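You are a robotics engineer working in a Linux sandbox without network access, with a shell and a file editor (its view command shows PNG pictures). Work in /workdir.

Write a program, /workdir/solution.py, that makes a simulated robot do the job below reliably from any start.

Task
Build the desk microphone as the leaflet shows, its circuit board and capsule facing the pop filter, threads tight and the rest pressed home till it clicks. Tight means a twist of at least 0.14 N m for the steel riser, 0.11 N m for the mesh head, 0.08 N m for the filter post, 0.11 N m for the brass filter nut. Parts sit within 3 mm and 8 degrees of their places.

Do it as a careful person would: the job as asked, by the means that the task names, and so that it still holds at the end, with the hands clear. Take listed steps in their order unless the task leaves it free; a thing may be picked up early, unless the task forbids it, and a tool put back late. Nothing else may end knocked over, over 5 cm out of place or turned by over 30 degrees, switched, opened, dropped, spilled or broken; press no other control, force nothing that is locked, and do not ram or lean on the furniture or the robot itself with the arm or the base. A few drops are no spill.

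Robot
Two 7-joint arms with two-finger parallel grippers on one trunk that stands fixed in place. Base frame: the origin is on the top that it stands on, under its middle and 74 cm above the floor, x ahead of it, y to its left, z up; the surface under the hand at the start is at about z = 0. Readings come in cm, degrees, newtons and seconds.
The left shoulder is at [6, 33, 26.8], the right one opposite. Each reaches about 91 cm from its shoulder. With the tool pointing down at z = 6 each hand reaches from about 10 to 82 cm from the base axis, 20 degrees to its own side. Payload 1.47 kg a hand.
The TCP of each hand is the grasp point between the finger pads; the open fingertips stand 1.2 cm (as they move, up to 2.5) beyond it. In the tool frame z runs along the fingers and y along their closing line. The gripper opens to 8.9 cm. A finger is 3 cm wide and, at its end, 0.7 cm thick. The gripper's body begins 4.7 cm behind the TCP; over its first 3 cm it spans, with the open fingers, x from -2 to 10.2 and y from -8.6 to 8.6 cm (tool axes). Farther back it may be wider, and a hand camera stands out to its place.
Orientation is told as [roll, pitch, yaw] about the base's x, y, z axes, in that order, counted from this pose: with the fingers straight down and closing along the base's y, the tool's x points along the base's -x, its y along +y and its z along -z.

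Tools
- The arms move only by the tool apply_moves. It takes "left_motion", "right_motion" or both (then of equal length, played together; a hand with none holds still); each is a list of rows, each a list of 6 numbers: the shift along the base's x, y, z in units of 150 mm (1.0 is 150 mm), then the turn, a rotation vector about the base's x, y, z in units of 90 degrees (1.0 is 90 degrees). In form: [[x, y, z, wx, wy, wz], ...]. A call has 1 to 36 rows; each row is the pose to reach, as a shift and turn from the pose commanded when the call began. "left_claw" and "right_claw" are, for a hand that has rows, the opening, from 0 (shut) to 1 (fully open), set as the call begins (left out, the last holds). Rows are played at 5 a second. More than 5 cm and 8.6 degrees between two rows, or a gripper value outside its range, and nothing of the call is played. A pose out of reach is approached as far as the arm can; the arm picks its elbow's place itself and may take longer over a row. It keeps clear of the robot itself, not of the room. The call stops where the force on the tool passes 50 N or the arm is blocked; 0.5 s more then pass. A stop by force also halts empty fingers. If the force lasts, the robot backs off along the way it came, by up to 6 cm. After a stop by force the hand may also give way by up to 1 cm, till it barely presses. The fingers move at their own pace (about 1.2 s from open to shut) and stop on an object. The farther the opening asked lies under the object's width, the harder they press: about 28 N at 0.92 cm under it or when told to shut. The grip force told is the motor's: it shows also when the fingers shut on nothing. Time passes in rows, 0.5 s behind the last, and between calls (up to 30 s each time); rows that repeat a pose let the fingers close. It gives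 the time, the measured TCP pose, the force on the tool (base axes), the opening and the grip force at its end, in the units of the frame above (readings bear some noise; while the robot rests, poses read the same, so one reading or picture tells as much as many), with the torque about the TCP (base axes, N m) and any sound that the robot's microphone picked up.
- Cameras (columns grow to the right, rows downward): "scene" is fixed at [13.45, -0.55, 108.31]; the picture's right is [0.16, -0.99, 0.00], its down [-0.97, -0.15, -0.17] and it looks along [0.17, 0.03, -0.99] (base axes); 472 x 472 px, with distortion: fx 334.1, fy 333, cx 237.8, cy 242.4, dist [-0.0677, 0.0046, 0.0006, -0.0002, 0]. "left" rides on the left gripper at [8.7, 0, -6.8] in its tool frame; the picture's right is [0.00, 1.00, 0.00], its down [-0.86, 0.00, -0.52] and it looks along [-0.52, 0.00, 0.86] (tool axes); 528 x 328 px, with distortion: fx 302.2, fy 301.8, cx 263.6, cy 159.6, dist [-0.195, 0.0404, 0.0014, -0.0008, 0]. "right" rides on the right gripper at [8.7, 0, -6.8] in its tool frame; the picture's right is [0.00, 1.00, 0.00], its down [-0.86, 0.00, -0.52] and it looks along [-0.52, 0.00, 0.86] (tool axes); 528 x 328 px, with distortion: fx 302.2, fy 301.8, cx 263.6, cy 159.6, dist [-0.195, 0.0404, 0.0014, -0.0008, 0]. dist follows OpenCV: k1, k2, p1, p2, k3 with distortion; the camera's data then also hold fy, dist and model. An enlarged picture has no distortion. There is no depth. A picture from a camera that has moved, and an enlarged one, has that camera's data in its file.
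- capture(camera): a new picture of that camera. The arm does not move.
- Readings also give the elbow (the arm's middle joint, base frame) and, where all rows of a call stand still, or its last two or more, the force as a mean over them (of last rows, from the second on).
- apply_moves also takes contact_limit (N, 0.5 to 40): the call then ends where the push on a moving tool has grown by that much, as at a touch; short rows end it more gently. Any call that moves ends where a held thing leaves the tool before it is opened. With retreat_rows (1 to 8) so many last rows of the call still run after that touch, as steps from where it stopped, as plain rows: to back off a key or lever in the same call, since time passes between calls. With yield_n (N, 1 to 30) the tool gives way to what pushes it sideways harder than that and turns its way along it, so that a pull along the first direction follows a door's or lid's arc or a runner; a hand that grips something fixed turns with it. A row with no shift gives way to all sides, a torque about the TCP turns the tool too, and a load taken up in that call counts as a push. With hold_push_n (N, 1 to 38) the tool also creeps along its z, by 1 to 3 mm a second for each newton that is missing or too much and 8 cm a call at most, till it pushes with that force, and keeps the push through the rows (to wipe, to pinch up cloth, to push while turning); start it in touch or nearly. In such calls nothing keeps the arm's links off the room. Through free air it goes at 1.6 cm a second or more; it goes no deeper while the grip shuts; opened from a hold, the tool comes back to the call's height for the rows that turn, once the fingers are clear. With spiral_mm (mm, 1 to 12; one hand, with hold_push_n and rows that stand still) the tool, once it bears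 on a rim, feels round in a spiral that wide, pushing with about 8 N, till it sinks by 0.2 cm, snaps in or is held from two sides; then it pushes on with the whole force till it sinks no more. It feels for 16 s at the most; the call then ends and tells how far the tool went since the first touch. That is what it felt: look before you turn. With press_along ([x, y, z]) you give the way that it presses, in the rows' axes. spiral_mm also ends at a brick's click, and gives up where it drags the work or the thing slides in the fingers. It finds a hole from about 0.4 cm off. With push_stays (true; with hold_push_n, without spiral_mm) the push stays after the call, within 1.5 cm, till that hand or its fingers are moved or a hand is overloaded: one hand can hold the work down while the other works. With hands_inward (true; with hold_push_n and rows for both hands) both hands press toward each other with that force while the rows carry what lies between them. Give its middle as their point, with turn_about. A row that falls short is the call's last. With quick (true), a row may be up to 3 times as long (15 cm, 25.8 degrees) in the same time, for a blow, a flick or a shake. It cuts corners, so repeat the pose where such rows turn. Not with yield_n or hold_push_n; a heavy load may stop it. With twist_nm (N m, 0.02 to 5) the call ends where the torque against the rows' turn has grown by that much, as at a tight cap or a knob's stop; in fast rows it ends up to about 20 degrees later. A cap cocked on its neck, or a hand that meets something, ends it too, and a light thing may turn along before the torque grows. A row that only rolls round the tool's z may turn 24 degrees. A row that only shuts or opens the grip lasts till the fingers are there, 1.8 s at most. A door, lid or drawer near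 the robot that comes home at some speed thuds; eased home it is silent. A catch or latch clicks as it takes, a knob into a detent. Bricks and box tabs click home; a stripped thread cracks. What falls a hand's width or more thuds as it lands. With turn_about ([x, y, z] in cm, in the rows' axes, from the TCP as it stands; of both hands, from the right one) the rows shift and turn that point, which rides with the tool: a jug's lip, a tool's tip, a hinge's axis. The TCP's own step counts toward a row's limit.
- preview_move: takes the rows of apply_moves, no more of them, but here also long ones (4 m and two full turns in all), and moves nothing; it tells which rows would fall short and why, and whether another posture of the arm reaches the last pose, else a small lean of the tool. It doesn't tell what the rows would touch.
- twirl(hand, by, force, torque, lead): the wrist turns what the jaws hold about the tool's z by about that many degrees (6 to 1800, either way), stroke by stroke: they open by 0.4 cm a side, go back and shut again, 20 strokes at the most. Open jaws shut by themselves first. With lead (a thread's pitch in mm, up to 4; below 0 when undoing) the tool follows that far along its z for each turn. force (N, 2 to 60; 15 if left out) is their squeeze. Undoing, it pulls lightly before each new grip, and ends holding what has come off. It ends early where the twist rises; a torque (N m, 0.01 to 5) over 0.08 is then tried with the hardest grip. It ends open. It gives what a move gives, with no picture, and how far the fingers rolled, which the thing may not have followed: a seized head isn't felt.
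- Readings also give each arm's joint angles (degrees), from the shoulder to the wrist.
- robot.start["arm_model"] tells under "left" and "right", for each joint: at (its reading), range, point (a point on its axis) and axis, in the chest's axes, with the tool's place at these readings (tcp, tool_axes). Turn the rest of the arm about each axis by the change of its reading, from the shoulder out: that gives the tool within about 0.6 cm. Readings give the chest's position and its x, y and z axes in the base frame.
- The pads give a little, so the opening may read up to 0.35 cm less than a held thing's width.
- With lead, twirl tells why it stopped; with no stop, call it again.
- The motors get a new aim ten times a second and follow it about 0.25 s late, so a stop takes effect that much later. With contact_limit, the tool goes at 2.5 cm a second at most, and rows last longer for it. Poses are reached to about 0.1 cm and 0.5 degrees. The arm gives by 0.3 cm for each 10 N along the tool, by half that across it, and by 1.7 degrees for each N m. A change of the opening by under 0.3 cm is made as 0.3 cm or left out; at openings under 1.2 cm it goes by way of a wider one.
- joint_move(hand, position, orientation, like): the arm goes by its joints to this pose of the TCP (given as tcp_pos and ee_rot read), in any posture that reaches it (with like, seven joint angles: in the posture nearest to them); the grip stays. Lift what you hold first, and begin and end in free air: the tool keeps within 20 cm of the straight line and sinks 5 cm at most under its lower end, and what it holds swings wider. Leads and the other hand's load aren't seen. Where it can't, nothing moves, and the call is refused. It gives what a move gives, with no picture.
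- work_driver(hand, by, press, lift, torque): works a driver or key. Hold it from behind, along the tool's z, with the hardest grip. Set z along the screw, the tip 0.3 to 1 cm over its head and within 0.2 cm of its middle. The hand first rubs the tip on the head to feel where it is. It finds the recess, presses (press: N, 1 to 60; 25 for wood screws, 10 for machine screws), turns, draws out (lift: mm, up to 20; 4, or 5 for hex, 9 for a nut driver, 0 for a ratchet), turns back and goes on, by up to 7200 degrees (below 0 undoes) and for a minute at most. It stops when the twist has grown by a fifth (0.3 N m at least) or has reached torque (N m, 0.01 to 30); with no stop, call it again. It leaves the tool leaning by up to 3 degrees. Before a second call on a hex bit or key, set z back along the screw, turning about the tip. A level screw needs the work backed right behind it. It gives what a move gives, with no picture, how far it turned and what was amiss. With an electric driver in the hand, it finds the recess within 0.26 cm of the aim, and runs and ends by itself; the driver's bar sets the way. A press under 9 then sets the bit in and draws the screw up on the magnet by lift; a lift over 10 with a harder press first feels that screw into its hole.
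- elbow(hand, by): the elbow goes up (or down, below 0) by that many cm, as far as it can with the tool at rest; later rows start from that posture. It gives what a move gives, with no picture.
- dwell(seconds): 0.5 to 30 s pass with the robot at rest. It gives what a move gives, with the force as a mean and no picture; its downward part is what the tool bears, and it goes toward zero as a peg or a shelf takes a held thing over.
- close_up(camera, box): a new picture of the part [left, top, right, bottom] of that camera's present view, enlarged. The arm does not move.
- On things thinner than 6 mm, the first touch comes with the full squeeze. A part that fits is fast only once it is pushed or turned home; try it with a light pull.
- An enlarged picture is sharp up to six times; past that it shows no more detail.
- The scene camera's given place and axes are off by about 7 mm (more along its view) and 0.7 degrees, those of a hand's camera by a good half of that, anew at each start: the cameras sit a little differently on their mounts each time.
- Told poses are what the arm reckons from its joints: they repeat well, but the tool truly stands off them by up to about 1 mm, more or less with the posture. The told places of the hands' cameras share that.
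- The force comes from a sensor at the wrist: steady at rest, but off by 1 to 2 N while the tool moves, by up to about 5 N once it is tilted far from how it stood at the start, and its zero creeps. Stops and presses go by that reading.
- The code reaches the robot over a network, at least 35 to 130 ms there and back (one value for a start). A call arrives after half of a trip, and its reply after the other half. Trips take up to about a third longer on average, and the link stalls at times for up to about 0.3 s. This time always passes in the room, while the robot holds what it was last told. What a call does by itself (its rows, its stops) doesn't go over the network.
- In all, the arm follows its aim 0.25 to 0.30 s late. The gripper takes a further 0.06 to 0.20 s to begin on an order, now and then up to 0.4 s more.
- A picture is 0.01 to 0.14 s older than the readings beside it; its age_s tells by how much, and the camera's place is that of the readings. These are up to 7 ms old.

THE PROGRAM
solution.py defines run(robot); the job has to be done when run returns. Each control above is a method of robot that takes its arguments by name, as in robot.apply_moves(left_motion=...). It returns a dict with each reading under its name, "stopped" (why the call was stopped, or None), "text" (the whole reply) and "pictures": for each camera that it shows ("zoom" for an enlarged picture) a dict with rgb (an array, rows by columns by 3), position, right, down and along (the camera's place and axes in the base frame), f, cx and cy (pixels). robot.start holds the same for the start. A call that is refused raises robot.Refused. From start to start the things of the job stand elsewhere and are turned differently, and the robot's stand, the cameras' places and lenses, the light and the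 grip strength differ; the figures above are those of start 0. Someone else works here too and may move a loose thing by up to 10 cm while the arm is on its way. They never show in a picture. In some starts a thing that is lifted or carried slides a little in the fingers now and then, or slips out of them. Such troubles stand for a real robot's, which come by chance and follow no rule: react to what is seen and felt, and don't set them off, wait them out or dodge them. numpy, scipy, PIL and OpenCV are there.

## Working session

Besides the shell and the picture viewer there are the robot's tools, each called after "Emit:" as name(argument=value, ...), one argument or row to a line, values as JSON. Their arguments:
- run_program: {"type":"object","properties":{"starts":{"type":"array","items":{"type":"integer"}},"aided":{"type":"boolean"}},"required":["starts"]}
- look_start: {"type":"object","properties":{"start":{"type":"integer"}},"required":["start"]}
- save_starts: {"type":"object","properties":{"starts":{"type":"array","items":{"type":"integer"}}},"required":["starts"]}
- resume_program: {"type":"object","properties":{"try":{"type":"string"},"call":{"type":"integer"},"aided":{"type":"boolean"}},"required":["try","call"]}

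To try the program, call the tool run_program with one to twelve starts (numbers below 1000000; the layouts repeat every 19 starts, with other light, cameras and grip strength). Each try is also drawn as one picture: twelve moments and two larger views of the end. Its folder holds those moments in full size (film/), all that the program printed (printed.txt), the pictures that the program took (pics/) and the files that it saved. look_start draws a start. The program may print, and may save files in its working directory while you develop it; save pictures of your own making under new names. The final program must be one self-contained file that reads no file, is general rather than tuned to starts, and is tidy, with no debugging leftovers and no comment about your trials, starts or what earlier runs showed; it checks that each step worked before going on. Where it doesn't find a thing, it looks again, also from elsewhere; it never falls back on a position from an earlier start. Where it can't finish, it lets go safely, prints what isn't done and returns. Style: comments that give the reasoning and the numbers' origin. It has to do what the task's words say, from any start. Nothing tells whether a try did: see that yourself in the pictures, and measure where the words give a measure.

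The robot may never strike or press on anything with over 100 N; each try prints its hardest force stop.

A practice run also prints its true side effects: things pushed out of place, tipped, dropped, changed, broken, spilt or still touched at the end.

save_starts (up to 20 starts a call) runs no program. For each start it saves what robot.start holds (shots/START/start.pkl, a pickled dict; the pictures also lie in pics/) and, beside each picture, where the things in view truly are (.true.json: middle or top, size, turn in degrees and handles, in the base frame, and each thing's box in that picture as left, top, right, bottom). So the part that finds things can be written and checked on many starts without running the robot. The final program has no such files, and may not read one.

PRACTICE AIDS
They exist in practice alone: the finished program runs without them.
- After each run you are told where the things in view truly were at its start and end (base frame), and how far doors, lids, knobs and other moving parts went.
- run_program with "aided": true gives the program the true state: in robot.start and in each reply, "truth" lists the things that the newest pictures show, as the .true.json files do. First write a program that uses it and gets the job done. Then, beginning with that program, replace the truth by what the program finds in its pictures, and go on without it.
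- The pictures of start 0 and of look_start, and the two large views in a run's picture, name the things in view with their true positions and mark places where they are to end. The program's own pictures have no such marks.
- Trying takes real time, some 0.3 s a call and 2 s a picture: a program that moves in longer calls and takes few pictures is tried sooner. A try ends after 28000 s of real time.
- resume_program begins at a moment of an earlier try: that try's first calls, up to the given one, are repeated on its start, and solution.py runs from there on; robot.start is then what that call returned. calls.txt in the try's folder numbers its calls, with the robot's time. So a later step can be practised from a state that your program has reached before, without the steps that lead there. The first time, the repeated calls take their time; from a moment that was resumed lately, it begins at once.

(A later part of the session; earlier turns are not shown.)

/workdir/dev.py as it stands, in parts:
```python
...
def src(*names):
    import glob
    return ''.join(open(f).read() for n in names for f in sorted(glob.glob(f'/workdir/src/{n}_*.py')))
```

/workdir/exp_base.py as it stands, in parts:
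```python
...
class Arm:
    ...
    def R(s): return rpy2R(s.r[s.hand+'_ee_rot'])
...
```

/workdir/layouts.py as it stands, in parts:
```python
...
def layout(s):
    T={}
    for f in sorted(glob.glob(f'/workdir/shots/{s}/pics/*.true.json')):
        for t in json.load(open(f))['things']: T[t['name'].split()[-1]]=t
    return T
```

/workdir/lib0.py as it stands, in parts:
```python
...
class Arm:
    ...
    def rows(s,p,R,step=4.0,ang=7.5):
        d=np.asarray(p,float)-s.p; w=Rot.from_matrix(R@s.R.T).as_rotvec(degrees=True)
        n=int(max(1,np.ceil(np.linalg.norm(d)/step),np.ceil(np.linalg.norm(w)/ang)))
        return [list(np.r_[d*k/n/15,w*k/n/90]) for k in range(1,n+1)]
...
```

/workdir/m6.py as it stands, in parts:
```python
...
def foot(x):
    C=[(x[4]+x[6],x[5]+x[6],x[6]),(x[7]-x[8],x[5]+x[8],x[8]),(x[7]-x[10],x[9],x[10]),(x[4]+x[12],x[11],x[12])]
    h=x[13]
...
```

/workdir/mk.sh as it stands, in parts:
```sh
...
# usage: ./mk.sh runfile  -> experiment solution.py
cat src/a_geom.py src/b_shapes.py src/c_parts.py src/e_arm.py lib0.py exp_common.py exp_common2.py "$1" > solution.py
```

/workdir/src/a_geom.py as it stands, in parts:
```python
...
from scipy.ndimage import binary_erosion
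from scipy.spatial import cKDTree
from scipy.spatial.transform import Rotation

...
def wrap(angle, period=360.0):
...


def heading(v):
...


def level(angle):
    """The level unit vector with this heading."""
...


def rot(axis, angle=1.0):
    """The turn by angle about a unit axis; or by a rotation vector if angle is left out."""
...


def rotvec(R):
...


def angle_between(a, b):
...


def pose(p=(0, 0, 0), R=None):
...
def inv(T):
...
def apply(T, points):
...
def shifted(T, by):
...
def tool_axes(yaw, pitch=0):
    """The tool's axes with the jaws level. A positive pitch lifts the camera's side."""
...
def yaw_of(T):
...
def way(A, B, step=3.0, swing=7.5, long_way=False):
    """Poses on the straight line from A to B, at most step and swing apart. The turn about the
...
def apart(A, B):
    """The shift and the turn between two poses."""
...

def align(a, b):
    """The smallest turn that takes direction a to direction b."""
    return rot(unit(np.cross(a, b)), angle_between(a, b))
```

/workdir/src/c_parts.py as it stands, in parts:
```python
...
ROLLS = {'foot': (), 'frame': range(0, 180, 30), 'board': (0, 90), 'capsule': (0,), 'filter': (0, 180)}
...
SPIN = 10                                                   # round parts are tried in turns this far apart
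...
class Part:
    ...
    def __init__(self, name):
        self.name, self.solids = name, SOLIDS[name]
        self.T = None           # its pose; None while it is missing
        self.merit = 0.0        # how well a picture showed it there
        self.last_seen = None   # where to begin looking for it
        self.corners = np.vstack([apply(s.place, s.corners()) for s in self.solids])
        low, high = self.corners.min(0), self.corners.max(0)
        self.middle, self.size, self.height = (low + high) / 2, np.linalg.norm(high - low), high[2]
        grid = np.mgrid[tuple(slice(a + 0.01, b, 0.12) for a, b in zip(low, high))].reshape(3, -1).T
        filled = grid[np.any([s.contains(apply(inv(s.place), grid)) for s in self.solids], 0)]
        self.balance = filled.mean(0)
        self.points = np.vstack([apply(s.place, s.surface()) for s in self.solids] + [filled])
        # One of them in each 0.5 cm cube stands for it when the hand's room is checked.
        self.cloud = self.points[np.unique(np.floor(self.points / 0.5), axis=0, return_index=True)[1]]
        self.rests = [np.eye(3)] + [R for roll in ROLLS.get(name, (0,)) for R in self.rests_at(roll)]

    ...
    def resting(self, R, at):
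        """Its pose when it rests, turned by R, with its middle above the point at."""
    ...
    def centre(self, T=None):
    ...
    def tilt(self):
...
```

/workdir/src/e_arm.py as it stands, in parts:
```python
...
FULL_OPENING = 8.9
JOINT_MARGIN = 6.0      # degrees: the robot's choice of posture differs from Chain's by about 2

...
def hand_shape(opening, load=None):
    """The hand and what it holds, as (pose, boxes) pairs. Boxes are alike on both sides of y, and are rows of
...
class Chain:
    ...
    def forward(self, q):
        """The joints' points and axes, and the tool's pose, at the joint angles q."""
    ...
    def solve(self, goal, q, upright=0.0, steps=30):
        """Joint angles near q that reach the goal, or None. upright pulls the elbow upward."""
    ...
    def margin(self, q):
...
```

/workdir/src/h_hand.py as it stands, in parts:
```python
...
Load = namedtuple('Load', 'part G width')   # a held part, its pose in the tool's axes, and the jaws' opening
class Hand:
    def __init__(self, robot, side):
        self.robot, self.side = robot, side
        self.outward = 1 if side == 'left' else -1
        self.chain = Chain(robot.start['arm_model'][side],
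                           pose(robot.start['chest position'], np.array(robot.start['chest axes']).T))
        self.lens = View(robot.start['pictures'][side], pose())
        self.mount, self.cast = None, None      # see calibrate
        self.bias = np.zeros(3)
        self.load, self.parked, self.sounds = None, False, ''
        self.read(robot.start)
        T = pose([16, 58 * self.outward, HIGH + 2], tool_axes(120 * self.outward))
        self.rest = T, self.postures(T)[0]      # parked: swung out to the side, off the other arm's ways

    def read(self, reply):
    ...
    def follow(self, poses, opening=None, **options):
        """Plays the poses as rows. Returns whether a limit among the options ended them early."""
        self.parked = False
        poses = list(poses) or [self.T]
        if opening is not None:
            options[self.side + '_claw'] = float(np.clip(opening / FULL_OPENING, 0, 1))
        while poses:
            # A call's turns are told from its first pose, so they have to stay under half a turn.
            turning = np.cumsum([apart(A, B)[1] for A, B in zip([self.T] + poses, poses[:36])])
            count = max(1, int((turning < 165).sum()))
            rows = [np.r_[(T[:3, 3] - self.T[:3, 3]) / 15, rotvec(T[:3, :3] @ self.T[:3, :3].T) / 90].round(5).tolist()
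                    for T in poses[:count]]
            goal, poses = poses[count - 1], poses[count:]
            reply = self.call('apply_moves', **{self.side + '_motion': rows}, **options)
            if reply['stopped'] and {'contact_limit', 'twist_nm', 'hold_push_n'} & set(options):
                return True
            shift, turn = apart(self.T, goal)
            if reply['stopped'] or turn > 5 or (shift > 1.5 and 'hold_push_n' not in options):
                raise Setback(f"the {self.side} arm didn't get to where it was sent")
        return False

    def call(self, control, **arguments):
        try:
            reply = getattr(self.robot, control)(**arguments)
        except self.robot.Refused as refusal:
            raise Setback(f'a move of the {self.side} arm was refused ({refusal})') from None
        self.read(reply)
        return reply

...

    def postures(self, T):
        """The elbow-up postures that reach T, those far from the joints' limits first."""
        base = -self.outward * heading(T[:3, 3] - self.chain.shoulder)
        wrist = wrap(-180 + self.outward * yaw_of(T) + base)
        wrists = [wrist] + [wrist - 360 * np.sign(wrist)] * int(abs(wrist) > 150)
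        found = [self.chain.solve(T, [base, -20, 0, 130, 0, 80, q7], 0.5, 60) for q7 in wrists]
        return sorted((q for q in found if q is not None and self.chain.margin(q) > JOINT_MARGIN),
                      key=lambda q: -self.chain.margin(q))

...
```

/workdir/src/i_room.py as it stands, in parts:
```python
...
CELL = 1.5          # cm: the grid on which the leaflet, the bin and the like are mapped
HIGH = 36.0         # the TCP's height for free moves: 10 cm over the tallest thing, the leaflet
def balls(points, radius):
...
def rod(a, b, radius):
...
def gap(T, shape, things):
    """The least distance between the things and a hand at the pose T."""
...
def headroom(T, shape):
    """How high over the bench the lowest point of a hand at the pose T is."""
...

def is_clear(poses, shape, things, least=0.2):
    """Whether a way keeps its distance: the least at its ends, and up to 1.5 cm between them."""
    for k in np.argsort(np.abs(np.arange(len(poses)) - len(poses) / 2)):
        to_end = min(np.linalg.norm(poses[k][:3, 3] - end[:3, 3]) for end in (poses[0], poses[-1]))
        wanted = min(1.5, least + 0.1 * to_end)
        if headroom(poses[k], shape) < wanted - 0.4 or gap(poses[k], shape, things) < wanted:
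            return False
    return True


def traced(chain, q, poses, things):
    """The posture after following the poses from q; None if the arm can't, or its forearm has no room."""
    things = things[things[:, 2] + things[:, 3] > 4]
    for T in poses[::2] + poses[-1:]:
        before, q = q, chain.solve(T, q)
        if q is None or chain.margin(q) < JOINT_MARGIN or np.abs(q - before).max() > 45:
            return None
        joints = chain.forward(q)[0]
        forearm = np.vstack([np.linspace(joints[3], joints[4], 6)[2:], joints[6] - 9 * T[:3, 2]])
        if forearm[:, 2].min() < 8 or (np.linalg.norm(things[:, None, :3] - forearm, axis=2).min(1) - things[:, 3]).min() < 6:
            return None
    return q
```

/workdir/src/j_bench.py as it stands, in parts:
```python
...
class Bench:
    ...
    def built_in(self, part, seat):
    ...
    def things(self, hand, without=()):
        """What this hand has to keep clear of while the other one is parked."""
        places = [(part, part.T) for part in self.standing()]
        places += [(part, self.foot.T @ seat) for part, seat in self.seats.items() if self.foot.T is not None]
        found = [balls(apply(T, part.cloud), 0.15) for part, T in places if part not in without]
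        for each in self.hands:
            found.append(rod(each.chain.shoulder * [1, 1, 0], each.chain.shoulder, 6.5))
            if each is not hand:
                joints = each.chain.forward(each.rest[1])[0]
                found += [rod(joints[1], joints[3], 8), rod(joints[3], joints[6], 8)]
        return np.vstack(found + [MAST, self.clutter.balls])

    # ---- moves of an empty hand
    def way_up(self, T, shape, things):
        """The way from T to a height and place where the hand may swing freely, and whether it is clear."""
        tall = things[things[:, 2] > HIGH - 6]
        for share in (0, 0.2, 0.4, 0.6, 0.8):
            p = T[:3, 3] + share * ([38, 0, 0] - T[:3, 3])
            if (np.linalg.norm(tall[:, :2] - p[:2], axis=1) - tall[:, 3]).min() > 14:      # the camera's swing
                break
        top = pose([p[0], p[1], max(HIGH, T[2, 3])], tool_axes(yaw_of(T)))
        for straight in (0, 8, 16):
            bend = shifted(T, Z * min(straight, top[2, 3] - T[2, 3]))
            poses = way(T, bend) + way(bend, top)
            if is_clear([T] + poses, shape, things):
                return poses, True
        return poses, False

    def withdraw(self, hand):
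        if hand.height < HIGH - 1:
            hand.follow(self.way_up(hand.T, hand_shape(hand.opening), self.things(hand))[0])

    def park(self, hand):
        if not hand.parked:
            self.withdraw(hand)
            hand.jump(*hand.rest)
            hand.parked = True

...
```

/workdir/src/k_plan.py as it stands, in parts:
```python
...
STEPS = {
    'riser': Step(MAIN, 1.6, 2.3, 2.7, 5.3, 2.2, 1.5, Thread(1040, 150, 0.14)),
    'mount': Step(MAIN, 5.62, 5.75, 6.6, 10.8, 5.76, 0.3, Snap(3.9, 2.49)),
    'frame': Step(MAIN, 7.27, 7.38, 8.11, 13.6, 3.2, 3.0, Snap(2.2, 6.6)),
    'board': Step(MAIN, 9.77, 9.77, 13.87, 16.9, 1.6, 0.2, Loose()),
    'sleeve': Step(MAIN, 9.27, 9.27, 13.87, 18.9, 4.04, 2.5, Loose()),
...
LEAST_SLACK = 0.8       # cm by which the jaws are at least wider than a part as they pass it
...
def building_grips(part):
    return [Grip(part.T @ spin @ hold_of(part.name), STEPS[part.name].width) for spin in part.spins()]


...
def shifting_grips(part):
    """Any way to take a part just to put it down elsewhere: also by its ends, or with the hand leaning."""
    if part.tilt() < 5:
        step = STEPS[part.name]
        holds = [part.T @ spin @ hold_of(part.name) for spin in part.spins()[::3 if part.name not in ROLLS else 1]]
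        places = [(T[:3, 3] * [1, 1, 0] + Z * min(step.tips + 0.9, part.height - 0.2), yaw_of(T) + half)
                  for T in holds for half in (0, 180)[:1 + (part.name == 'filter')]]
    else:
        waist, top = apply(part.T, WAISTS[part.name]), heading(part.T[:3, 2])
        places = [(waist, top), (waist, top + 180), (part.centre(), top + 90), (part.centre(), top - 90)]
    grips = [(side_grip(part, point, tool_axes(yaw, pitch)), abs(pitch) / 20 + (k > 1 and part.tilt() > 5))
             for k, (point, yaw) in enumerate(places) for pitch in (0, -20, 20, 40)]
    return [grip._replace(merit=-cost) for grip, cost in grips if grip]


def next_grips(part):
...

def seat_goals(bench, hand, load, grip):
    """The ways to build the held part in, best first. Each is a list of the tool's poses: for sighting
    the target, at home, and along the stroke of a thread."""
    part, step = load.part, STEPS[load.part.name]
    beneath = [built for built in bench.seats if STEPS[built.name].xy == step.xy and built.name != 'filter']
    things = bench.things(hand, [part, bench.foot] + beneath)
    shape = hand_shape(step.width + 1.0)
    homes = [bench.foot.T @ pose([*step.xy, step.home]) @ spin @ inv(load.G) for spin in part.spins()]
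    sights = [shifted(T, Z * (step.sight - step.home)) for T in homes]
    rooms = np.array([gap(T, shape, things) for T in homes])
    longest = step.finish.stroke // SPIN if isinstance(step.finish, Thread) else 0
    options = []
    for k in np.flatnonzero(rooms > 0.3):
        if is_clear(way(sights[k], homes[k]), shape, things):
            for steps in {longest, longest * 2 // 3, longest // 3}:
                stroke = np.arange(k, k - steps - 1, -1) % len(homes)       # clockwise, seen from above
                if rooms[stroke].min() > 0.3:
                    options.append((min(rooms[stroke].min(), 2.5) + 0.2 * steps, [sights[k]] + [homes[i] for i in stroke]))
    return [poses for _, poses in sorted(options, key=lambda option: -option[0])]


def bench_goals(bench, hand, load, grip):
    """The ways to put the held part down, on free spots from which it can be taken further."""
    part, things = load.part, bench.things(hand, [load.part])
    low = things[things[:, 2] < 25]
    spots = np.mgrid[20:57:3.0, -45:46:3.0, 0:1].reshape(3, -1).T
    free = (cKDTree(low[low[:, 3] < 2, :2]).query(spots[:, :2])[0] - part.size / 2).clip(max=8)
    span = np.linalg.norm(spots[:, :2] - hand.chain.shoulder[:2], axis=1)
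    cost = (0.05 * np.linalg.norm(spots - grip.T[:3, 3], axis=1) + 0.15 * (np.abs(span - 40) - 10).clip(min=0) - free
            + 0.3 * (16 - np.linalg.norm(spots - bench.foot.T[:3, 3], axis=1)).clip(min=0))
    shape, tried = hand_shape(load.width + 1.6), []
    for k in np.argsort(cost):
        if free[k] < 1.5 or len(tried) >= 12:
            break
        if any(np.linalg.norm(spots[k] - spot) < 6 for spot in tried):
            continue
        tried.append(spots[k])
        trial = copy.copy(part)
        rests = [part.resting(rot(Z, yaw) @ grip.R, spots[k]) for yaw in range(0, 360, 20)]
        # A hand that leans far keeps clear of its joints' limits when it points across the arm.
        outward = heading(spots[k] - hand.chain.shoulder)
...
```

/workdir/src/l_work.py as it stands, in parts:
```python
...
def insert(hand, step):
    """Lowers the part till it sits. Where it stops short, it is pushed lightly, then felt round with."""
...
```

```bash
cd /workdir
python3 - <<'E'
import re
def sub(f,a,b):
    s=open(f).read(); assert s.count(a)==1,(f,a,s.count(a)); open(f,'w').write(s.replace(a,b))
sub('src/e_arm.py',"JOINT_MARGIN = 6.0      # degrees: the robot's choice of posture differs from Chain's by about 2",
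"JOINT_MARGIN = 3.0      # degrees: the robot's choice of posture differs from Chain's by about 2")
sub('src/h_hand.py',"""        T = pose([16, 58 * self.outward, HIGH + 2], tool_axes(120 * self.outward))
        self.rest = T, self.postures(T)[0]      # parked: swung out to the side, off the other arm's ways
""","""        # Parked, the arm points out and back. That turns its bulky shoulder away from the other arm's work.
        T = pose(self.chain.shoulder + 34 * level(125 * self.outward) + 14 * Z, tool_axes(-55 * self.outward))
        self.rest = T, self.postures(T)[0]
""")
sub('src/h_hand.py',"""            rows = [np.r_[(T[:3, 3] - self.T[:3, 3]) / 15, rotvec(T[:3, :3] @ self.T[:3, :3].T) / 90].round(5).tolist()
                    for T in poses[:count]]
            goal, poses = poses[count - 1], poses[count:]
            reply = self.call('apply_moves', **{self.side + '_motion': rows}, **options)
""","""            reply = self.call('apply_moves', **self.rows(poses[:count]), **options)
            goal, poses = poses[count - 1], poses[count:]
""")
sub('src/h_hand.py',"""    def call(self, control, **arguments):""","""    def rows(self, poses):
        return {self.side + '_motion': [np.r_[(T[:3, 3] - self.T[:3, 3]) / 15, rotvec(T[:3, :3] @ self.T[:3, :3].T) / 90]
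                                        .round(5).tolist() for T in poses]}

    def can_follow(self, poses):
        \"\"\"Asks the robot whether its own body and joints allow this way.\"\"\"
        poses = [self.T] + poses
        while len(poses) > 37:      # the pose that is missed the least is left out, till they fit into one call
            flat = np.array([(T[:3] * [10, 10, 10, 1]).ravel() for T in poses])
            steps, skips = (np.linalg.norm(flat[k:] - flat[:-k], axis=1) for k in (1, 2))
            del poses[1 + np.argmin(steps[1:] + steps[:-1] - 0.9 * skips)]
        try:
            return 'would fall short' not in self.robot.preview_move(**self.rows(poses[1:]))['text']
        except self.robot.Refused:
            return False

    def call(self, control, **arguments):""")

s=open('src/i_room.py').read()
i=s.index('def is_clear(')
s=s[:i]+'''def is_clear(poses, shape, things, least=0.2):
    """Whether the way on from the first pose keeps its distance: the least at its ends, up to 1.5 cm between."""
    for k in sorted(range(1, len(poses)), key=lambda k: abs(k - len(poses) / 2)):
        to_end = min(np.linalg.norm(poses[k][:3, 3] - end[:3, 3]) for end in (poses[0], poses[-1]))
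        wanted = min(1.5, least + 0.1 * to_end)
        if headroom(poses[k], shape) < wanted - 0.4 or gap(poses[k], shape, things) < wanted:
            return False
    return True


def traced(chain, q, poses, things):
    """The posture after following the poses from q; None if the arm can't, or its forearm has no room."""
    things = things[things[:, 2] + things[:, 3] > 4]
    for T in poses[::2] + poses[-1:]:
        before, q = q, chain.solve(T, q)
        if q is None or chain.margin(q) < JOINT_MARGIN or np.abs(q - before).max() > 45:
            return None
        joints = chain.forward(q)[0]
        forearm = np.vstack([np.linspace(joints[3], joints[4], 6)[2:], joints[6] - 9 * T[:3, 2]])
        if forearm[:, 2].min() < 8 or (cdist(things[:, :3], forearm).min(1) - things[:, 3]).min() < 5.5:
            return None
    return q


def upright(T):
    return pose(T[:3, 3], tool_axes(yaw_of(T)))


def through(*poses):
    """The way from the first pose through all the others."""
    return [T for A, B in zip(poses, poses[1:]) for T in way(A, B)]


def way_up(chain, q, T, shape, things):
    """A clear way from T to where the hand may swing freely, and the posture there; None if there is none.
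    Close to the robot, the way leads forward before the hand is raised."""
    for up, out in ((0, 0), (8, 0), (16, 0), (2, 8), (8, 16)):
        bend = shifted(T, Z * np.clip(HIGH - T[2, 3], 0, up) + X * out)
        poses = through(T, bend, pose([max(bend[0, 3], 22), bend[1, 3], max(HIGH, T[2, 3])], tool_axes(yaw_of(T))))
        if is_clear([T] + poses, shape, things):
            q_top = traced(chain, q, poses, things)
            if q_top is not None:
                return poses, q_top
    return None
'''
open('src/i_room.py','w').write(s)
sub('src/a_geom.py',"from scipy.spatial import cKDTree\n","from scipy.spatial.distance import cdist\n")

s=open('src/j_bench.py').read()
i=s.index("    def way_up("); j=s.index("    def park(")
s=s[:i]+'''    def withdraw(self, hand):
        if hand.height < HIGH - 1:
            found = way_up(hand.chain, hand.q, hand.T, hand_shape(hand.opening), self.things(hand))
            hand.follow(found[0] if found else way(hand.T, shifted(hand.T, Z * (HIGH - hand.height))))

'''+s[j:]
s=s.replace("""            found.append(rod(each.chain.shoulder * [1, 1, 0], each.chain.shoulder, 6.5))
""","""            base = each.chain.shoulder * [1, 1, 0]      # the robot keeps 7 cm from an arm's flange, 6 from its column
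            found += [balls([base], 7.0), rod(base, each.chain.shoulder, 6.0)]
""")
open('src/j_bench.py','w').write(s)

s=open('src/k_plan.py').read()
i=s.index("def seat_goals(")
s=s[:i]+'''def seat_goals(bench, hand, load, grip):
    """The ways to build the held part in, best first. Each is a list of the tool's poses: for sighting
    the target, at home, and along the stroke of a thread."""
    part, step = load.part, STEPS[load.part.name]
    beneath = [built for built in bench.seats if STEPS[built.name].xy == step.xy and built.name != 'filter']
    things = bench.things(hand, [part, bench.foot] + beneath)
    shape = hand_shape(step.width + 1.0)
    # The filter is squared later on, so it may go on askew where the wrist is at its limit.
    spins = [pose(R=rot(Z, angle)) for angle in (0, 12, -12)] if part.name == 'filter' else part.spins()
    homes = [bench.foot.T @ pose([*step.xy, step.home]) @ spin @ inv(load.G) for spin in spins]
    sights = [shifted(T, Z * (step.sight - step.home)) for T in homes]
    rooms = np.array([gap(T, shape, things) for T in homes])
    longest = step.finish.stroke // SPIN if isinstance(step.finish, Thread) else 0
    options = []
    for k in np.flatnonzero(rooms > 0.15):
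        if is_clear(way(sights[k], homes[k]), shape, things, 0.0):
            for steps in {longest, longest * 2 // 3, longest // 2, longest // 3}:
                stroke = np.arange(k, k - steps - 1, -1) % len(homes)       # clockwise, seen from above
                if rooms[stroke].min() > 0.15:
                    merit = min(rooms[stroke].min(), 2.5) + 0.3 * steps - 3 * (part.name == 'filter' and k > 0)
                    options.append((merit, [sights[k]] + [homes[i] for i in stroke]))
    return [poses for _, poses in sorted(options, key=lambda option: -option[0])]


def bench_goals(bench, hand, load, grip):
    """The ways to put the held part down, on free spots from which it can be taken further."""
    part, things = load.part, bench.things(hand, [load.part])
    low = things[things[:, 2] < 25]
    spots = np.mgrid[20:57:3.0, -45:46:3.0, 0:1].reshape(3, -1).T
    free = ((cdist(spots[:, :2], low[:, :2]) - low[:, 3]).min(1) - part.size / 2).clip(max=7)
    # An arm works best 28 to 48 cm from its shoulder; that holds for this one, and for the one nearer the foot.
    builder = min(bench.hands, key=lambda each: each.strain(bench.foot.T[:3, 3]))
    cost = (hand.strain(spots) + builder.strain(spots) - free + 0.05 * np.linalg.norm(spots - grip.T[:3, 3], axis=1)
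            + 0.3 * (22 - np.linalg.norm(spots - bench.foot.centre(), axis=1)).clip(min=0))
    shape, tried = hand_shape(load.width + 1.6), []
    for k in np.argsort(cost):
        if free[k] < 1.5 or len(tried) >= 12 or any(np.linalg.norm(spots[k] - spot) < 6 for spot in tried):
            continue
        tried.append(spots[k])
        trial = copy.copy(part)
        rests = [part.resting(rot(Z, yaw) @ grip.R, spots[k]) for yaw in range(0, 360, 20)]
        # A hand that leans far keeps clear of its joints' limits when it points across the arm.
        outward = heading(spots[k] - hand.chain.shoulder)
        for trial.T in sorted(rests, key=lambda S: abs(abs(wrap(yaw_of(S @ inv(load.G)) - outward)) - 80)):
            T = trial.T @ inv(load.G)
            if gap(T, shape, things) > 1.0 and hand.postures(T) and any(
                    gap(then.T, hand_shape(then.width + 1.6), things) > 1.0 and builder.postures(then.T)
                    for then in next_grips(trial)):
                yield [shifted(T, 2.5 * Z), T]


def carry_ways(bench, hand, q, start, load, goals, effort):
    """Clear ways from start to the goals, each with its goal. The hand is upright while it travels. Low ways
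    come first, since they are safe for a part that slips; ways that bend forward get round the robot."""
    things = bench.things(hand, [load.part])
    shape, shoulder = hand_shape(load.width, load), hand.chain.shoulder
    lifted = shifted(start, 2 * Z)
    for goal in goals:
        end = goal[0]
        yaw = wrap(yaw_of(end) - yaw_of(start))
        swing = wrap(heading(end[:3, 3] - shoulder) - heading(start[:3, 3] - shoulder))
        for long_way in (False, True):
            wrist = q[6] + hand.outward * (yaw - 360 * np.sign(yaw) * long_way - swing - np.array([0, SPIN * (len(goal) - 2)]))
            if np.abs(wrist).max() > 180:
                continue
            leaning = int(max(angle_between(T[:3, 2], -Z) for T in (start, end)) > 10)
            for out in (0, 10):
                for lift in (4, 8, 13, 19, 26, 33)[leaning:]:
                    A = shifted(start, Z * lift + X * out * (start[0, 3] < 32))
                    B = shifted(end, Z * max(2, A[2, 3] - end[2, 3]) + X * out * (end[0, 3] < 32))
                    poses = (through(lifted, A, upright(A)) + way(upright(A), upright(B), long_way=long_way)
                             + through(upright(B), B, shifted(end, 2 * Z), end))
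                    if is_clear([lifted] + poses, shape, things):
                        if traced(hand.chain, q, poses + goal[1:], things) is not None:
                            yield way(start, lifted, 1.0) + poses, goal
                        break
            effort -= 1
        if effort <= 0:
            return


# back: from the grip to where the hand last looks;  descent: from a high pose, taken in the posture q, down to there
Plan = namedtuple('Plan', 'hand grip opening back descent q onward')


def approaches(part, grip):
    """The part is looked at once more from 7 cm back: with the tool upright, or else leaning as it will grip."""
    top = apply(part.T, part.corners)[:, 2].max()
    back = Z * max(7, top + 4.5 - grip.T[2, 3])
    yield back, upright(shifted(grip.T, back))
    if angle_between(grip.T[:3, 2], -Z) > 10:
        back = grip.T[:3, 2] * back[2] / grip.T[2, 2]
        yield back, shifted(grip.T, back)


def plan_taking(bench, part, grips, goals):
    """The hand and the grip with which a part can be taken and brought to one of the goals; None if none can."""
    options = []
    for hand in bench.hands:
        things = bench.things(hand, [part])
        strain = hand.strain(part.centre()) + hand.strain(bench.foot.T[:3, 3])
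        for grip in grips:
            room = gap(grip.T, hand_shape(grip.width + LEAST_SLACK), things)
            if room > 0.15 and not any(hand is other and alike(grip.T, T, 1, 25) for other, T in part.shunned):
                for q in hand.postures(grip.T):
                    merit = min(room, 2.5) + grip.merit - 0.3 * strain - 0.004 * abs(q[6]) - 0.05 * max(0, 25 - hand.chain.margin(q))
                    options.append((merit, hand, things, grip, room, q))
    failures = dict.fromkeys(bench.hands, 0)
    for _, hand, things, grip, room, q in sorted(options, key=lambda option: -option[0]):
        opening = min(grip.width + np.clip(2 * room, LEAST_SLACK, 1.8), FULL_OPENING)
        shape, load = hand_shape(opening), Load(part, inv(grip.T) @ part.T, grip.width)
        for back, eye in approaches(part, grip) if failures[hand] < 4 else ():
            rise = through(grip.T, shifted(grip.T, back), eye)
            q_eye = traced(hand.chain, q, rise, things) if is_clear([grip.T] + rise, shape, things, 0.0) else None
            higher = q_eye is not None and way_up(hand.chain, q_eye, eye, shape, things)
            if higher:
                for poses, goal in carry_ways(bench, hand, q, grip.T, load, goals(bench, hand, load, grip), 8):
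                    return Plan(hand, grip, opening, back, ([eye] + higher[0])[::-1], higher[1],
                                rise[::-1] + [grip.T] + poses + goal[1:])
                failures[hand] += 1
                break
    return None
'''
open('src/k_plan.py','w').write(s)
sub('src/a_geom.py',"def align(a, b):",'''def alike(A, B, shift, turn):
    return all(np.less(apart(A, B), (shift, turn)))


def align(a, b):''')
sub('src/c_parts.py',"""        self.last_seen = None   # where to begin looking for it
""","""        self.last_seen = None   # where to begin looking for it
        self.shunned = []       # the (hand, pose) of grips on it that have failed
""")
sub('src/h_hand.py',"    def postures(self, T):",'''    def strain(self, points):
        """A cost for working at these points: the arm does best from 28 to 48 cm off its shoulder."""
        span = np.linalg.norm((points - self.chain.shoulder)[..., :2], axis=-1)
        return 0.02 * (np.abs(span - 38) - 10).clip(min=0) ** 2

    def postures(self, T):''')
E
cat > plansim.py <<'E'
# offline planner test on true layouts (no vision, no physics)
from dev import *
from layouts import layout
import sys,time,types
exec(src(*'abcdefghijkl'))
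def fake(s):
    st=pickle.load(open(f'shots/{s}/start.pkl','rb')); r=types.SimpleNamespace(start=st); b=Bench(r); L=layout(s)
    if s==1: L['nut']=dict(centre=[19,-13,.7],yaw=0,tilt=0)
    for P in [b.foot]+b.loose:
        t=L.get(P.name)
        if t is None: t=dict(centre=[45,-40,1],yaw=0,tilt=90*(P.name=='riser'))
        c=np.array([*t['centre'][:2],0.])
        if P.name=='foot': R=rot(Z,t['yaw']); P.T=pose(c-R@[1.9,1,0],R)
        else: P.T=P.resting(rot(Z,t['yaw']*(P.name in ROLLS or t['tilt']>0))@min(P.rests,key=lambda R:abs(angle_between(R[:,2],Z)-t['tilt'])),c)
    C=b.clutter; cells=C.cells; f=cells[...,0]>76
    for n in ('leaflet','station'):
        if n in L:
            t=L[n]; l=(cells-[*t['centre'][:2],0])@rot(Z,t['yaw']); m=(abs(l[...,0])<t['size'][0]/2)&(abs(l[...,1])<t['size'][1]/2)&(l[...,2]<t['size'][2])
            if n=='leaflet': m&=l[...,2]<(l[...,1]+t['size'][1]/2)*26.5/13+1
            f|=m
    C.filled=f; C.balls=balls(cells[f&~binary_erosion(f,border_value=1)],0.8*CELL)
    return b
if __name__=='__main__':
  for s in map(int,sys.argv[1:]):
    b=fake(s); out=[]; t00=time.time()
    for part in list(b.loose):
        for it in range(4):
            t0=time.time(); up=part.tilt()<5; kind='B' if up else 'T'
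            plan=plan_taking(b,part,next_grips(part),seat_goals if up else bench_goals)
            if plan is None: kind='S'; plan=plan_taking(b,part,shifting_grips(part),bench_goals)
            if plan is None: out.append(f'{part.name}:FAIL({time.time()-t0:.0f}s)'); break
            h=plan.hand; load=Load(part,inv(plan.grip.T)@part.T,plan.grip.width)
            q=traced(h.chain,plan.q,plan.descent+way(plan.descent[-1],plan.grip.T),np.array([[0,0,99,0.]]))
            if q is None: out.append('NOTRACE'); q=h.postures(plan.grip.T)[0]
            w=next(carry_ways(b,h,q,plan.grip.T,load,(seat_goals if kind=='B' else bench_goals)(b,h,load,plan.grip),40),None)
            if w is None: out.append(f'{part.name}:NOCARRY'); break
            dt=time.time()-t0
            out.append(f"{part.name[:3]}:{kind}{h.side[0]}"+(f"[{(len(w[1])-2)*SPIN}]" if len(w[1])>2 else '')+(f'({dt:.0f}s)' if dt>3 else ''))
            if kind=='B': break
            part.T=w[1][-1]@load.G
            if part.tilt()<5 and part.name not in ROLLS: part.T=pose(part.T[:3,3])
        st=STEPS[part.name]; b.built_in(part,pose([*st.xy,st.home]))
    print(s,' '.join(out),f'{time.time()-t00:.0f}s',flush=True)
E
export OMP_NUM_THREADS=1; (timeout 550 python3 plansim.py 0 1 2 3 4 5 6 7 8 > /tmp/p1.txt 2>&1 &  timeout 550 python3 plansim.py 9 10 11 12 13 14 15 16 17 18 > /tmp/p2.txt 2>&1; wait); cat /tmp/p1.txt /tmp/p2.txt
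```

```text
0 ris:Tl ris:Bl[150] mou:Bl fra:Tr fra:Bl boa:Br sle:Bl dec:Bl cap:Tr cap:Bl rin:Bl hea:Tr hea:Bl[150] pos:Br[150] fil:Br nut:Bl[40] 5s
1 ris:Tl ris:Bl[150] mou:Bl NOTRACE fra:Tl fra:Bl boa:Bl sle:Bl dec:Br cap:Tl cap:Bl rin:Bl hea:Tl hea:Bl[150] pos:Bl[150] fil:Bl nut:Bl[40] 7s
2 ris:Tr ris:Bl[150] mou:Bl fra:Tr fra:Br boa:Bl sle:Bl dec:Br cap:Tr cap:Br rin:Br hea:Tr hea:Bl[150] pos:Br[150] fil:Bl nut:Br[40] 12s
3 ris:Tr ris:Br[150] mou:Bl fra:Tr fra:Br boa:Bl sle:Bl dec:Br cap:Sr cap:Tr cap:Bl rin:Sl rin:Bl hea:Sr hea:Tl hea:Bl[150] pos:Br[150] fil:Bl nut:Bl[40] 8s
4 ris:Tr ris:Br[150] mou:Sr mou:Br fra:Tr fra:Br boa:Br sle:Bl dec:Bl cap:Sr cap:Tl cap:Bl rin:Br hea:Sl hea:Tl hea:Bl[150] pos:Br[150] fil:Sr fil:Br nut:Br[40] 6s
5 ris:Tl ris:Bl[150] mou:Bl fra:Tr fra:Bl boa:Bl sle:Br dec:Br cap:Tr cap:Bl rin:Bl hea:Tr hea:Bl[150] pos:Br[150] fil:Br nut:Br[40] 9s
6 ris:Tl ris:Bl[150] mou:Bl fra:Tl fra:Br boa:Br sle:Bl dec:Bl cap:Tr cap:Br rin:Br hea:Tr hea:Bl[150] pos:Br[150] fil:Br nut:Sr nut:Br[40] 7s
7 ris:Sl ris:Tl ris:Bl[150] mou:Bl fra:Tl fra:Bl boa:Bl sle:Sl(5s) sle:Bl dec:Bl cap:Tr cap:Br rin:Bl hea:Tr hea:Bl[150] pos:Br[150] fil:Bl nut:Br[40] 13s
8 ris:Sl ris:Tl ris:Bl[150] mou:Bl fra:Sl fra:Tl fra:Bl boa:Bl sle:Bl dec:Bl cap:Sr cap:Tl cap:Bl rin:Br hea:Tl hea:Bl[150] pos:Bl[150] fil:Br nut:Bl[40] 8s
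9 ris:Tr ris:Bl[150] mou:Br fra:Sl fra:Tl fra:Br boa:Bl sle:Bl deck:FAIL(0s) cap:Tr cap:Bl rin:Sl(3s) rin:Bl hea:Tr hea:Bl[150] pos:Br[150] fil:Sr fil:Bl nut:Bl[40] 8s
10 ris:Sr ris:Tl ris:Bl[150] mou:Bl fra:Tl fra:Bl boa:Bl sle:Bl dec:Sr(5s) dec:Bl cap:Sr cap:Tr cap:Bl rin:Sr rin:Bl hea:Tr hea:Bl[150] pos:Br[150] fil:Bl nut:Br[40] 15s
11 ris:Tr ris:Br[150] mou:Bl fra:Tl fra:Br boa:Bl sle:Bl dec:Br cap:Sr cap:Tr cap:Br rin:Br hea:Tr hea:Br[150] pos:Br[100] fil:Sl fil:Br nut:Bl[40] 8s
12 ris:Tr ris:Br[150] mou:Br fra:Tl fra:Bl boa:Br sle:Bl dec:Bl cap:Sr cap:Tl cap:Bl rin:Br hea:Sr hea:Tr hea:Br[150] pos:Br[150] fil:Br nut:Br[40] 6s
13 ris:Sl ris:Tl ris:Bl[150] mou:Bl fra:Tl fra:Bl boa:Br sle:Sl sle:Bl dec:Br cap:Tr cap:Bl rin:Bl hea:Tr hea:Bl[150] pos:Br[150] fil:Br nut:Br[40] 11s
14 ris:Sl ris:Tl ris:Bl[150] mou:Sl mou:Bl fra:Tl fra:Bl boa:Bl sle:Br dec:Bl cap:Tr cap:Bl rin:Sr rin:Bl hea:Tl hea:Bl[150] pos:Br[100] fil:Br nut:Br[40] 13s
15 ris:Tl ris:Br[150] mou:Sr mou:Br fra:Tl fra:Bl boa:Bl sle:Bl dec:Bl cap:Tr cap:Br rin:Br hea:Tl hea:Br[150] pos:Br[150] fil:Sr fil:Br nut:Bl[40] 9s
16 ris:Tl ris:Bl[150] mou:Bl fra:Tl fra:Bl boa:Br sle:Bl dec:Br cap:Tr cap:Br rin:Sr(4s) rin:Br hea:Sr hea:Tl hea:Br[150] pos:Br[150] fil:Sr fil:Br nut:Bl[40] 11s
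17 ris:Tr ris:Bl[150] mou:Bl fra:Tl fra:Bl boa:Sr boa:Bl sle:Br dec:Bl cap:Tr cap:Bl rin:Bl hea:Tl hea:Bl[150] pos:Br[150] fil:Br nut:Br[40] 7s
18 ris:Tr(4s) ris:Br[150] mou:Bl fra:Tl fra:Bl boa:Bl sle:Bl dec:Br cap:Tl cap:Bl rin:Sr rin:Br hea:Sl hea:Tl hea:Bl[150] pos:Bl[150] fil:Br nut:Bl[40] 10s
```

```bash
cd /workdir && cat > /tmp/a.py <<'E'
import os; os.chdir('/workdir'); import sys; sys.path.insert(0,'.')
exec(open('plansim.py').read().split("if __name__")[0])
for s,n in [a.split(':') for a in sys.argv[1:]]:
    b=fake(int(s))
    for P in list(b.loose):
        if P.name==n: break
        st=STEPS[P.name]; b.built_in(P,pose([*st.xy,st.home]))
    print('==',s,n,P.centre(),'foot',b.foot.T[:3,3])
    h=b.hands[0]; th=b.things(h,[P])
    for g in shifting_grips(P):
        r=gap(g.T,hand_shape(g.width+.8),th)
        if r>-.6:
            d=[gap(g.T,hand_shape(g.width+.8),t[None]) for t in th[np.linalg.norm(th[:,:2]-P.centre()[:2],axis=1)<20]]
            print(round(yaw_of(g.T)),round(angle_between(g.T[:3,2],-Z)),g.T[:3,3],round(r,2),th[np.linalg.norm(th[:,:2]-P.centre()[:2],axis=1)<20][np.argmin(d)],[len(x.postures(g.T)) for x in b.hands])
E
OMP_NUM_THREADS=1 timeout 300 python3 /tmp/a.py 9:deck
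```

```text
== 9 deck [ 11.4 -25.3   1.4] foot [ 15.234 -13.683   0.   ]
30 40 [ 11.914 -25.004   2.923] -0.16 [  5.99 -33.01  16.75   6.  ] [1, 0]
-150 20 [ 11.764 -25.09    2.906] -0.09 [  5.99 -33.01   0.     7.  ] [1, 0]
```

```bash
cd /workdir && python3 - <<'E'
def sub(f,a,b):
    s=open(f).read(); assert s.count(a)==1,(f,a,s.count(a)); open(f,'w').write(s.replace(a,b))
sub('src/k_plan.py',"for spin in part.spins()[::3 if part.name not in ROLLS else 1]]","for spin in part.spins()]")
sub('src/k_plan.py',"for pitch in (0, -20, 20, 40)]","for pitch in (0, -20, 20, -35, 40)]")
E
OMP_NUM_THREADS=1 timeout 300 python3 /tmp/a.py 9:deck;OMP_NUM_THREADS=1 timeout 300 python3 plansim.py 9
```

```text
== 9 deck [ 11.4 -25.3   1.4] foot [ 15.234 -13.683   0.   ]
20 40 [ 11.958 -25.097   2.924] -0.48 [  5.99 -33.01   0.     7.  ] [1, 0]
30 40 [ 11.914 -25.004   2.923] -0.16 [  5.99 -33.01  16.75   6.  ] [1, 0]
-160 20 [ 11.796 -25.156   2.907] -0.5 [  5.99 -33.01   0.     7.  ] [1, 0]
-160 35 [ 11.964 -25.095   2.955] -0.47 [  5.99 -33.01   0.     7.  ] [1, 1]
-150 20 [ 11.764 -25.09    2.906] -0.09 [  5.99 -33.01   0.     7.  ] [1, 0]
-150 35 [ 11.919 -25.      2.954] -0.08 [  5.99 -33.01   0.     7.  ] [1, 1]
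-140 20 [ 11.723 -25.029   2.907] 0.4 [  5.99 -33.01   0.     7.  ] [1, 0]
9 ris:Tr ris:Bl[150] mou:Br fra:Sl fra:Tl fra:Br boa:Bl sle:Bl deck:FAIL(1s) cap:Tr cap:Bl rin:Sl(4s) rin:Bl hea:Tr hea:Bl[150] pos:Br[150] fil:Sr fil:Bl nut:Bl[40] 11s
```

```bash
cd /workdir && python3 - <<'E'
def sub(f,a,b):
    s=open(f).read(); assert s.count(a)==1,(f,a,s.count(a)); open(f,'w').write(s.replace(a,b))
sub('src/i_room.py','''the least at its ends, up to 1.5 cm between."""''','''the least at its ends, up to 1.2 cm between."""''')
sub('src/i_room.py',"wanted = min(1.5, least + 0.1 * to_end)","wanted = min(1.2, least + 0.08 * to_end)")
sub('src/i_room.py','''    """The way from the first pose through all the others."""
    return [T for A, B in zip(poses, poses[1:]) for T in way(A, B)]''','''    """The way from the first pose through all the others. A pause at each keeps the arm from cutting the corner."""
    return [T for A, B in zip(poses, poses[1:]) if not alike(A, B, 0.01, 0.1) for T in way(A, B) + [B]]''')
sub('src/k_plan.py','''        back = grip.T[:3, 2] * back[2] / grip.T[2, 2]
        yield back, shifted(grip.T, back)
''','''        for back in (grip.T[:3, 2] * back[2] / grip.T[2, 2], back):
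            yield back, shifted(grip.T, back)
''')
E
cat >> /tmp/a.py <<'E'
    for g in shifting_grips(P):
        r=gap(g.T,hand_shape(g.width+.8),th)
        if r>.15:
          for q in h.postures(g.T):
            shape=hand_shape(g.width+.8)
            for back,eye in approaches(P,g):
                rise=through(g.T,shifted(g.T,back),eye)
                print([round(gap(T,shape,th),1) for T in rise],is_clear([g.T]+rise,shape,th,0),traced(h.chain,q,rise,th) is not None, way_up(h.chain,q,eye,shape,th) is not None)
E
OMP_NUM_THREADS=1 timeout 300 python3 /tmp/a.py 9:deck | tail -3;OMP_NUM_THREADS=1 timeout 300 python3 plansim.py 9
```

```text
[np.float64(1.1), np.float64(1.2), np.float64(1.2), np.float64(1.2), np.float64(-0.3), np.float64(-2.1), np.float64(-5.1), np.float64(-5.1)] False False False
[np.float64(0.8), np.float64(0.8), np.float64(1.3), np.float64(1.3)] True True False
[np.float64(1.1), np.float64(1.2), np.float64(1.2), np.float64(1.2)] True True True
9 ris:Tr ris:Bl[150] mou:Br fra:Sl fra:Tl fra:Br boa:Bl sle:Bl dec:Sl dec:Bl cap:Tr cap:Bl rin:Sl(4s) rin:Bl hea:Tr hea:Bl[150] pos:Br[150] fil:Sr fil:Bl nut:Bl[40] 11s
```

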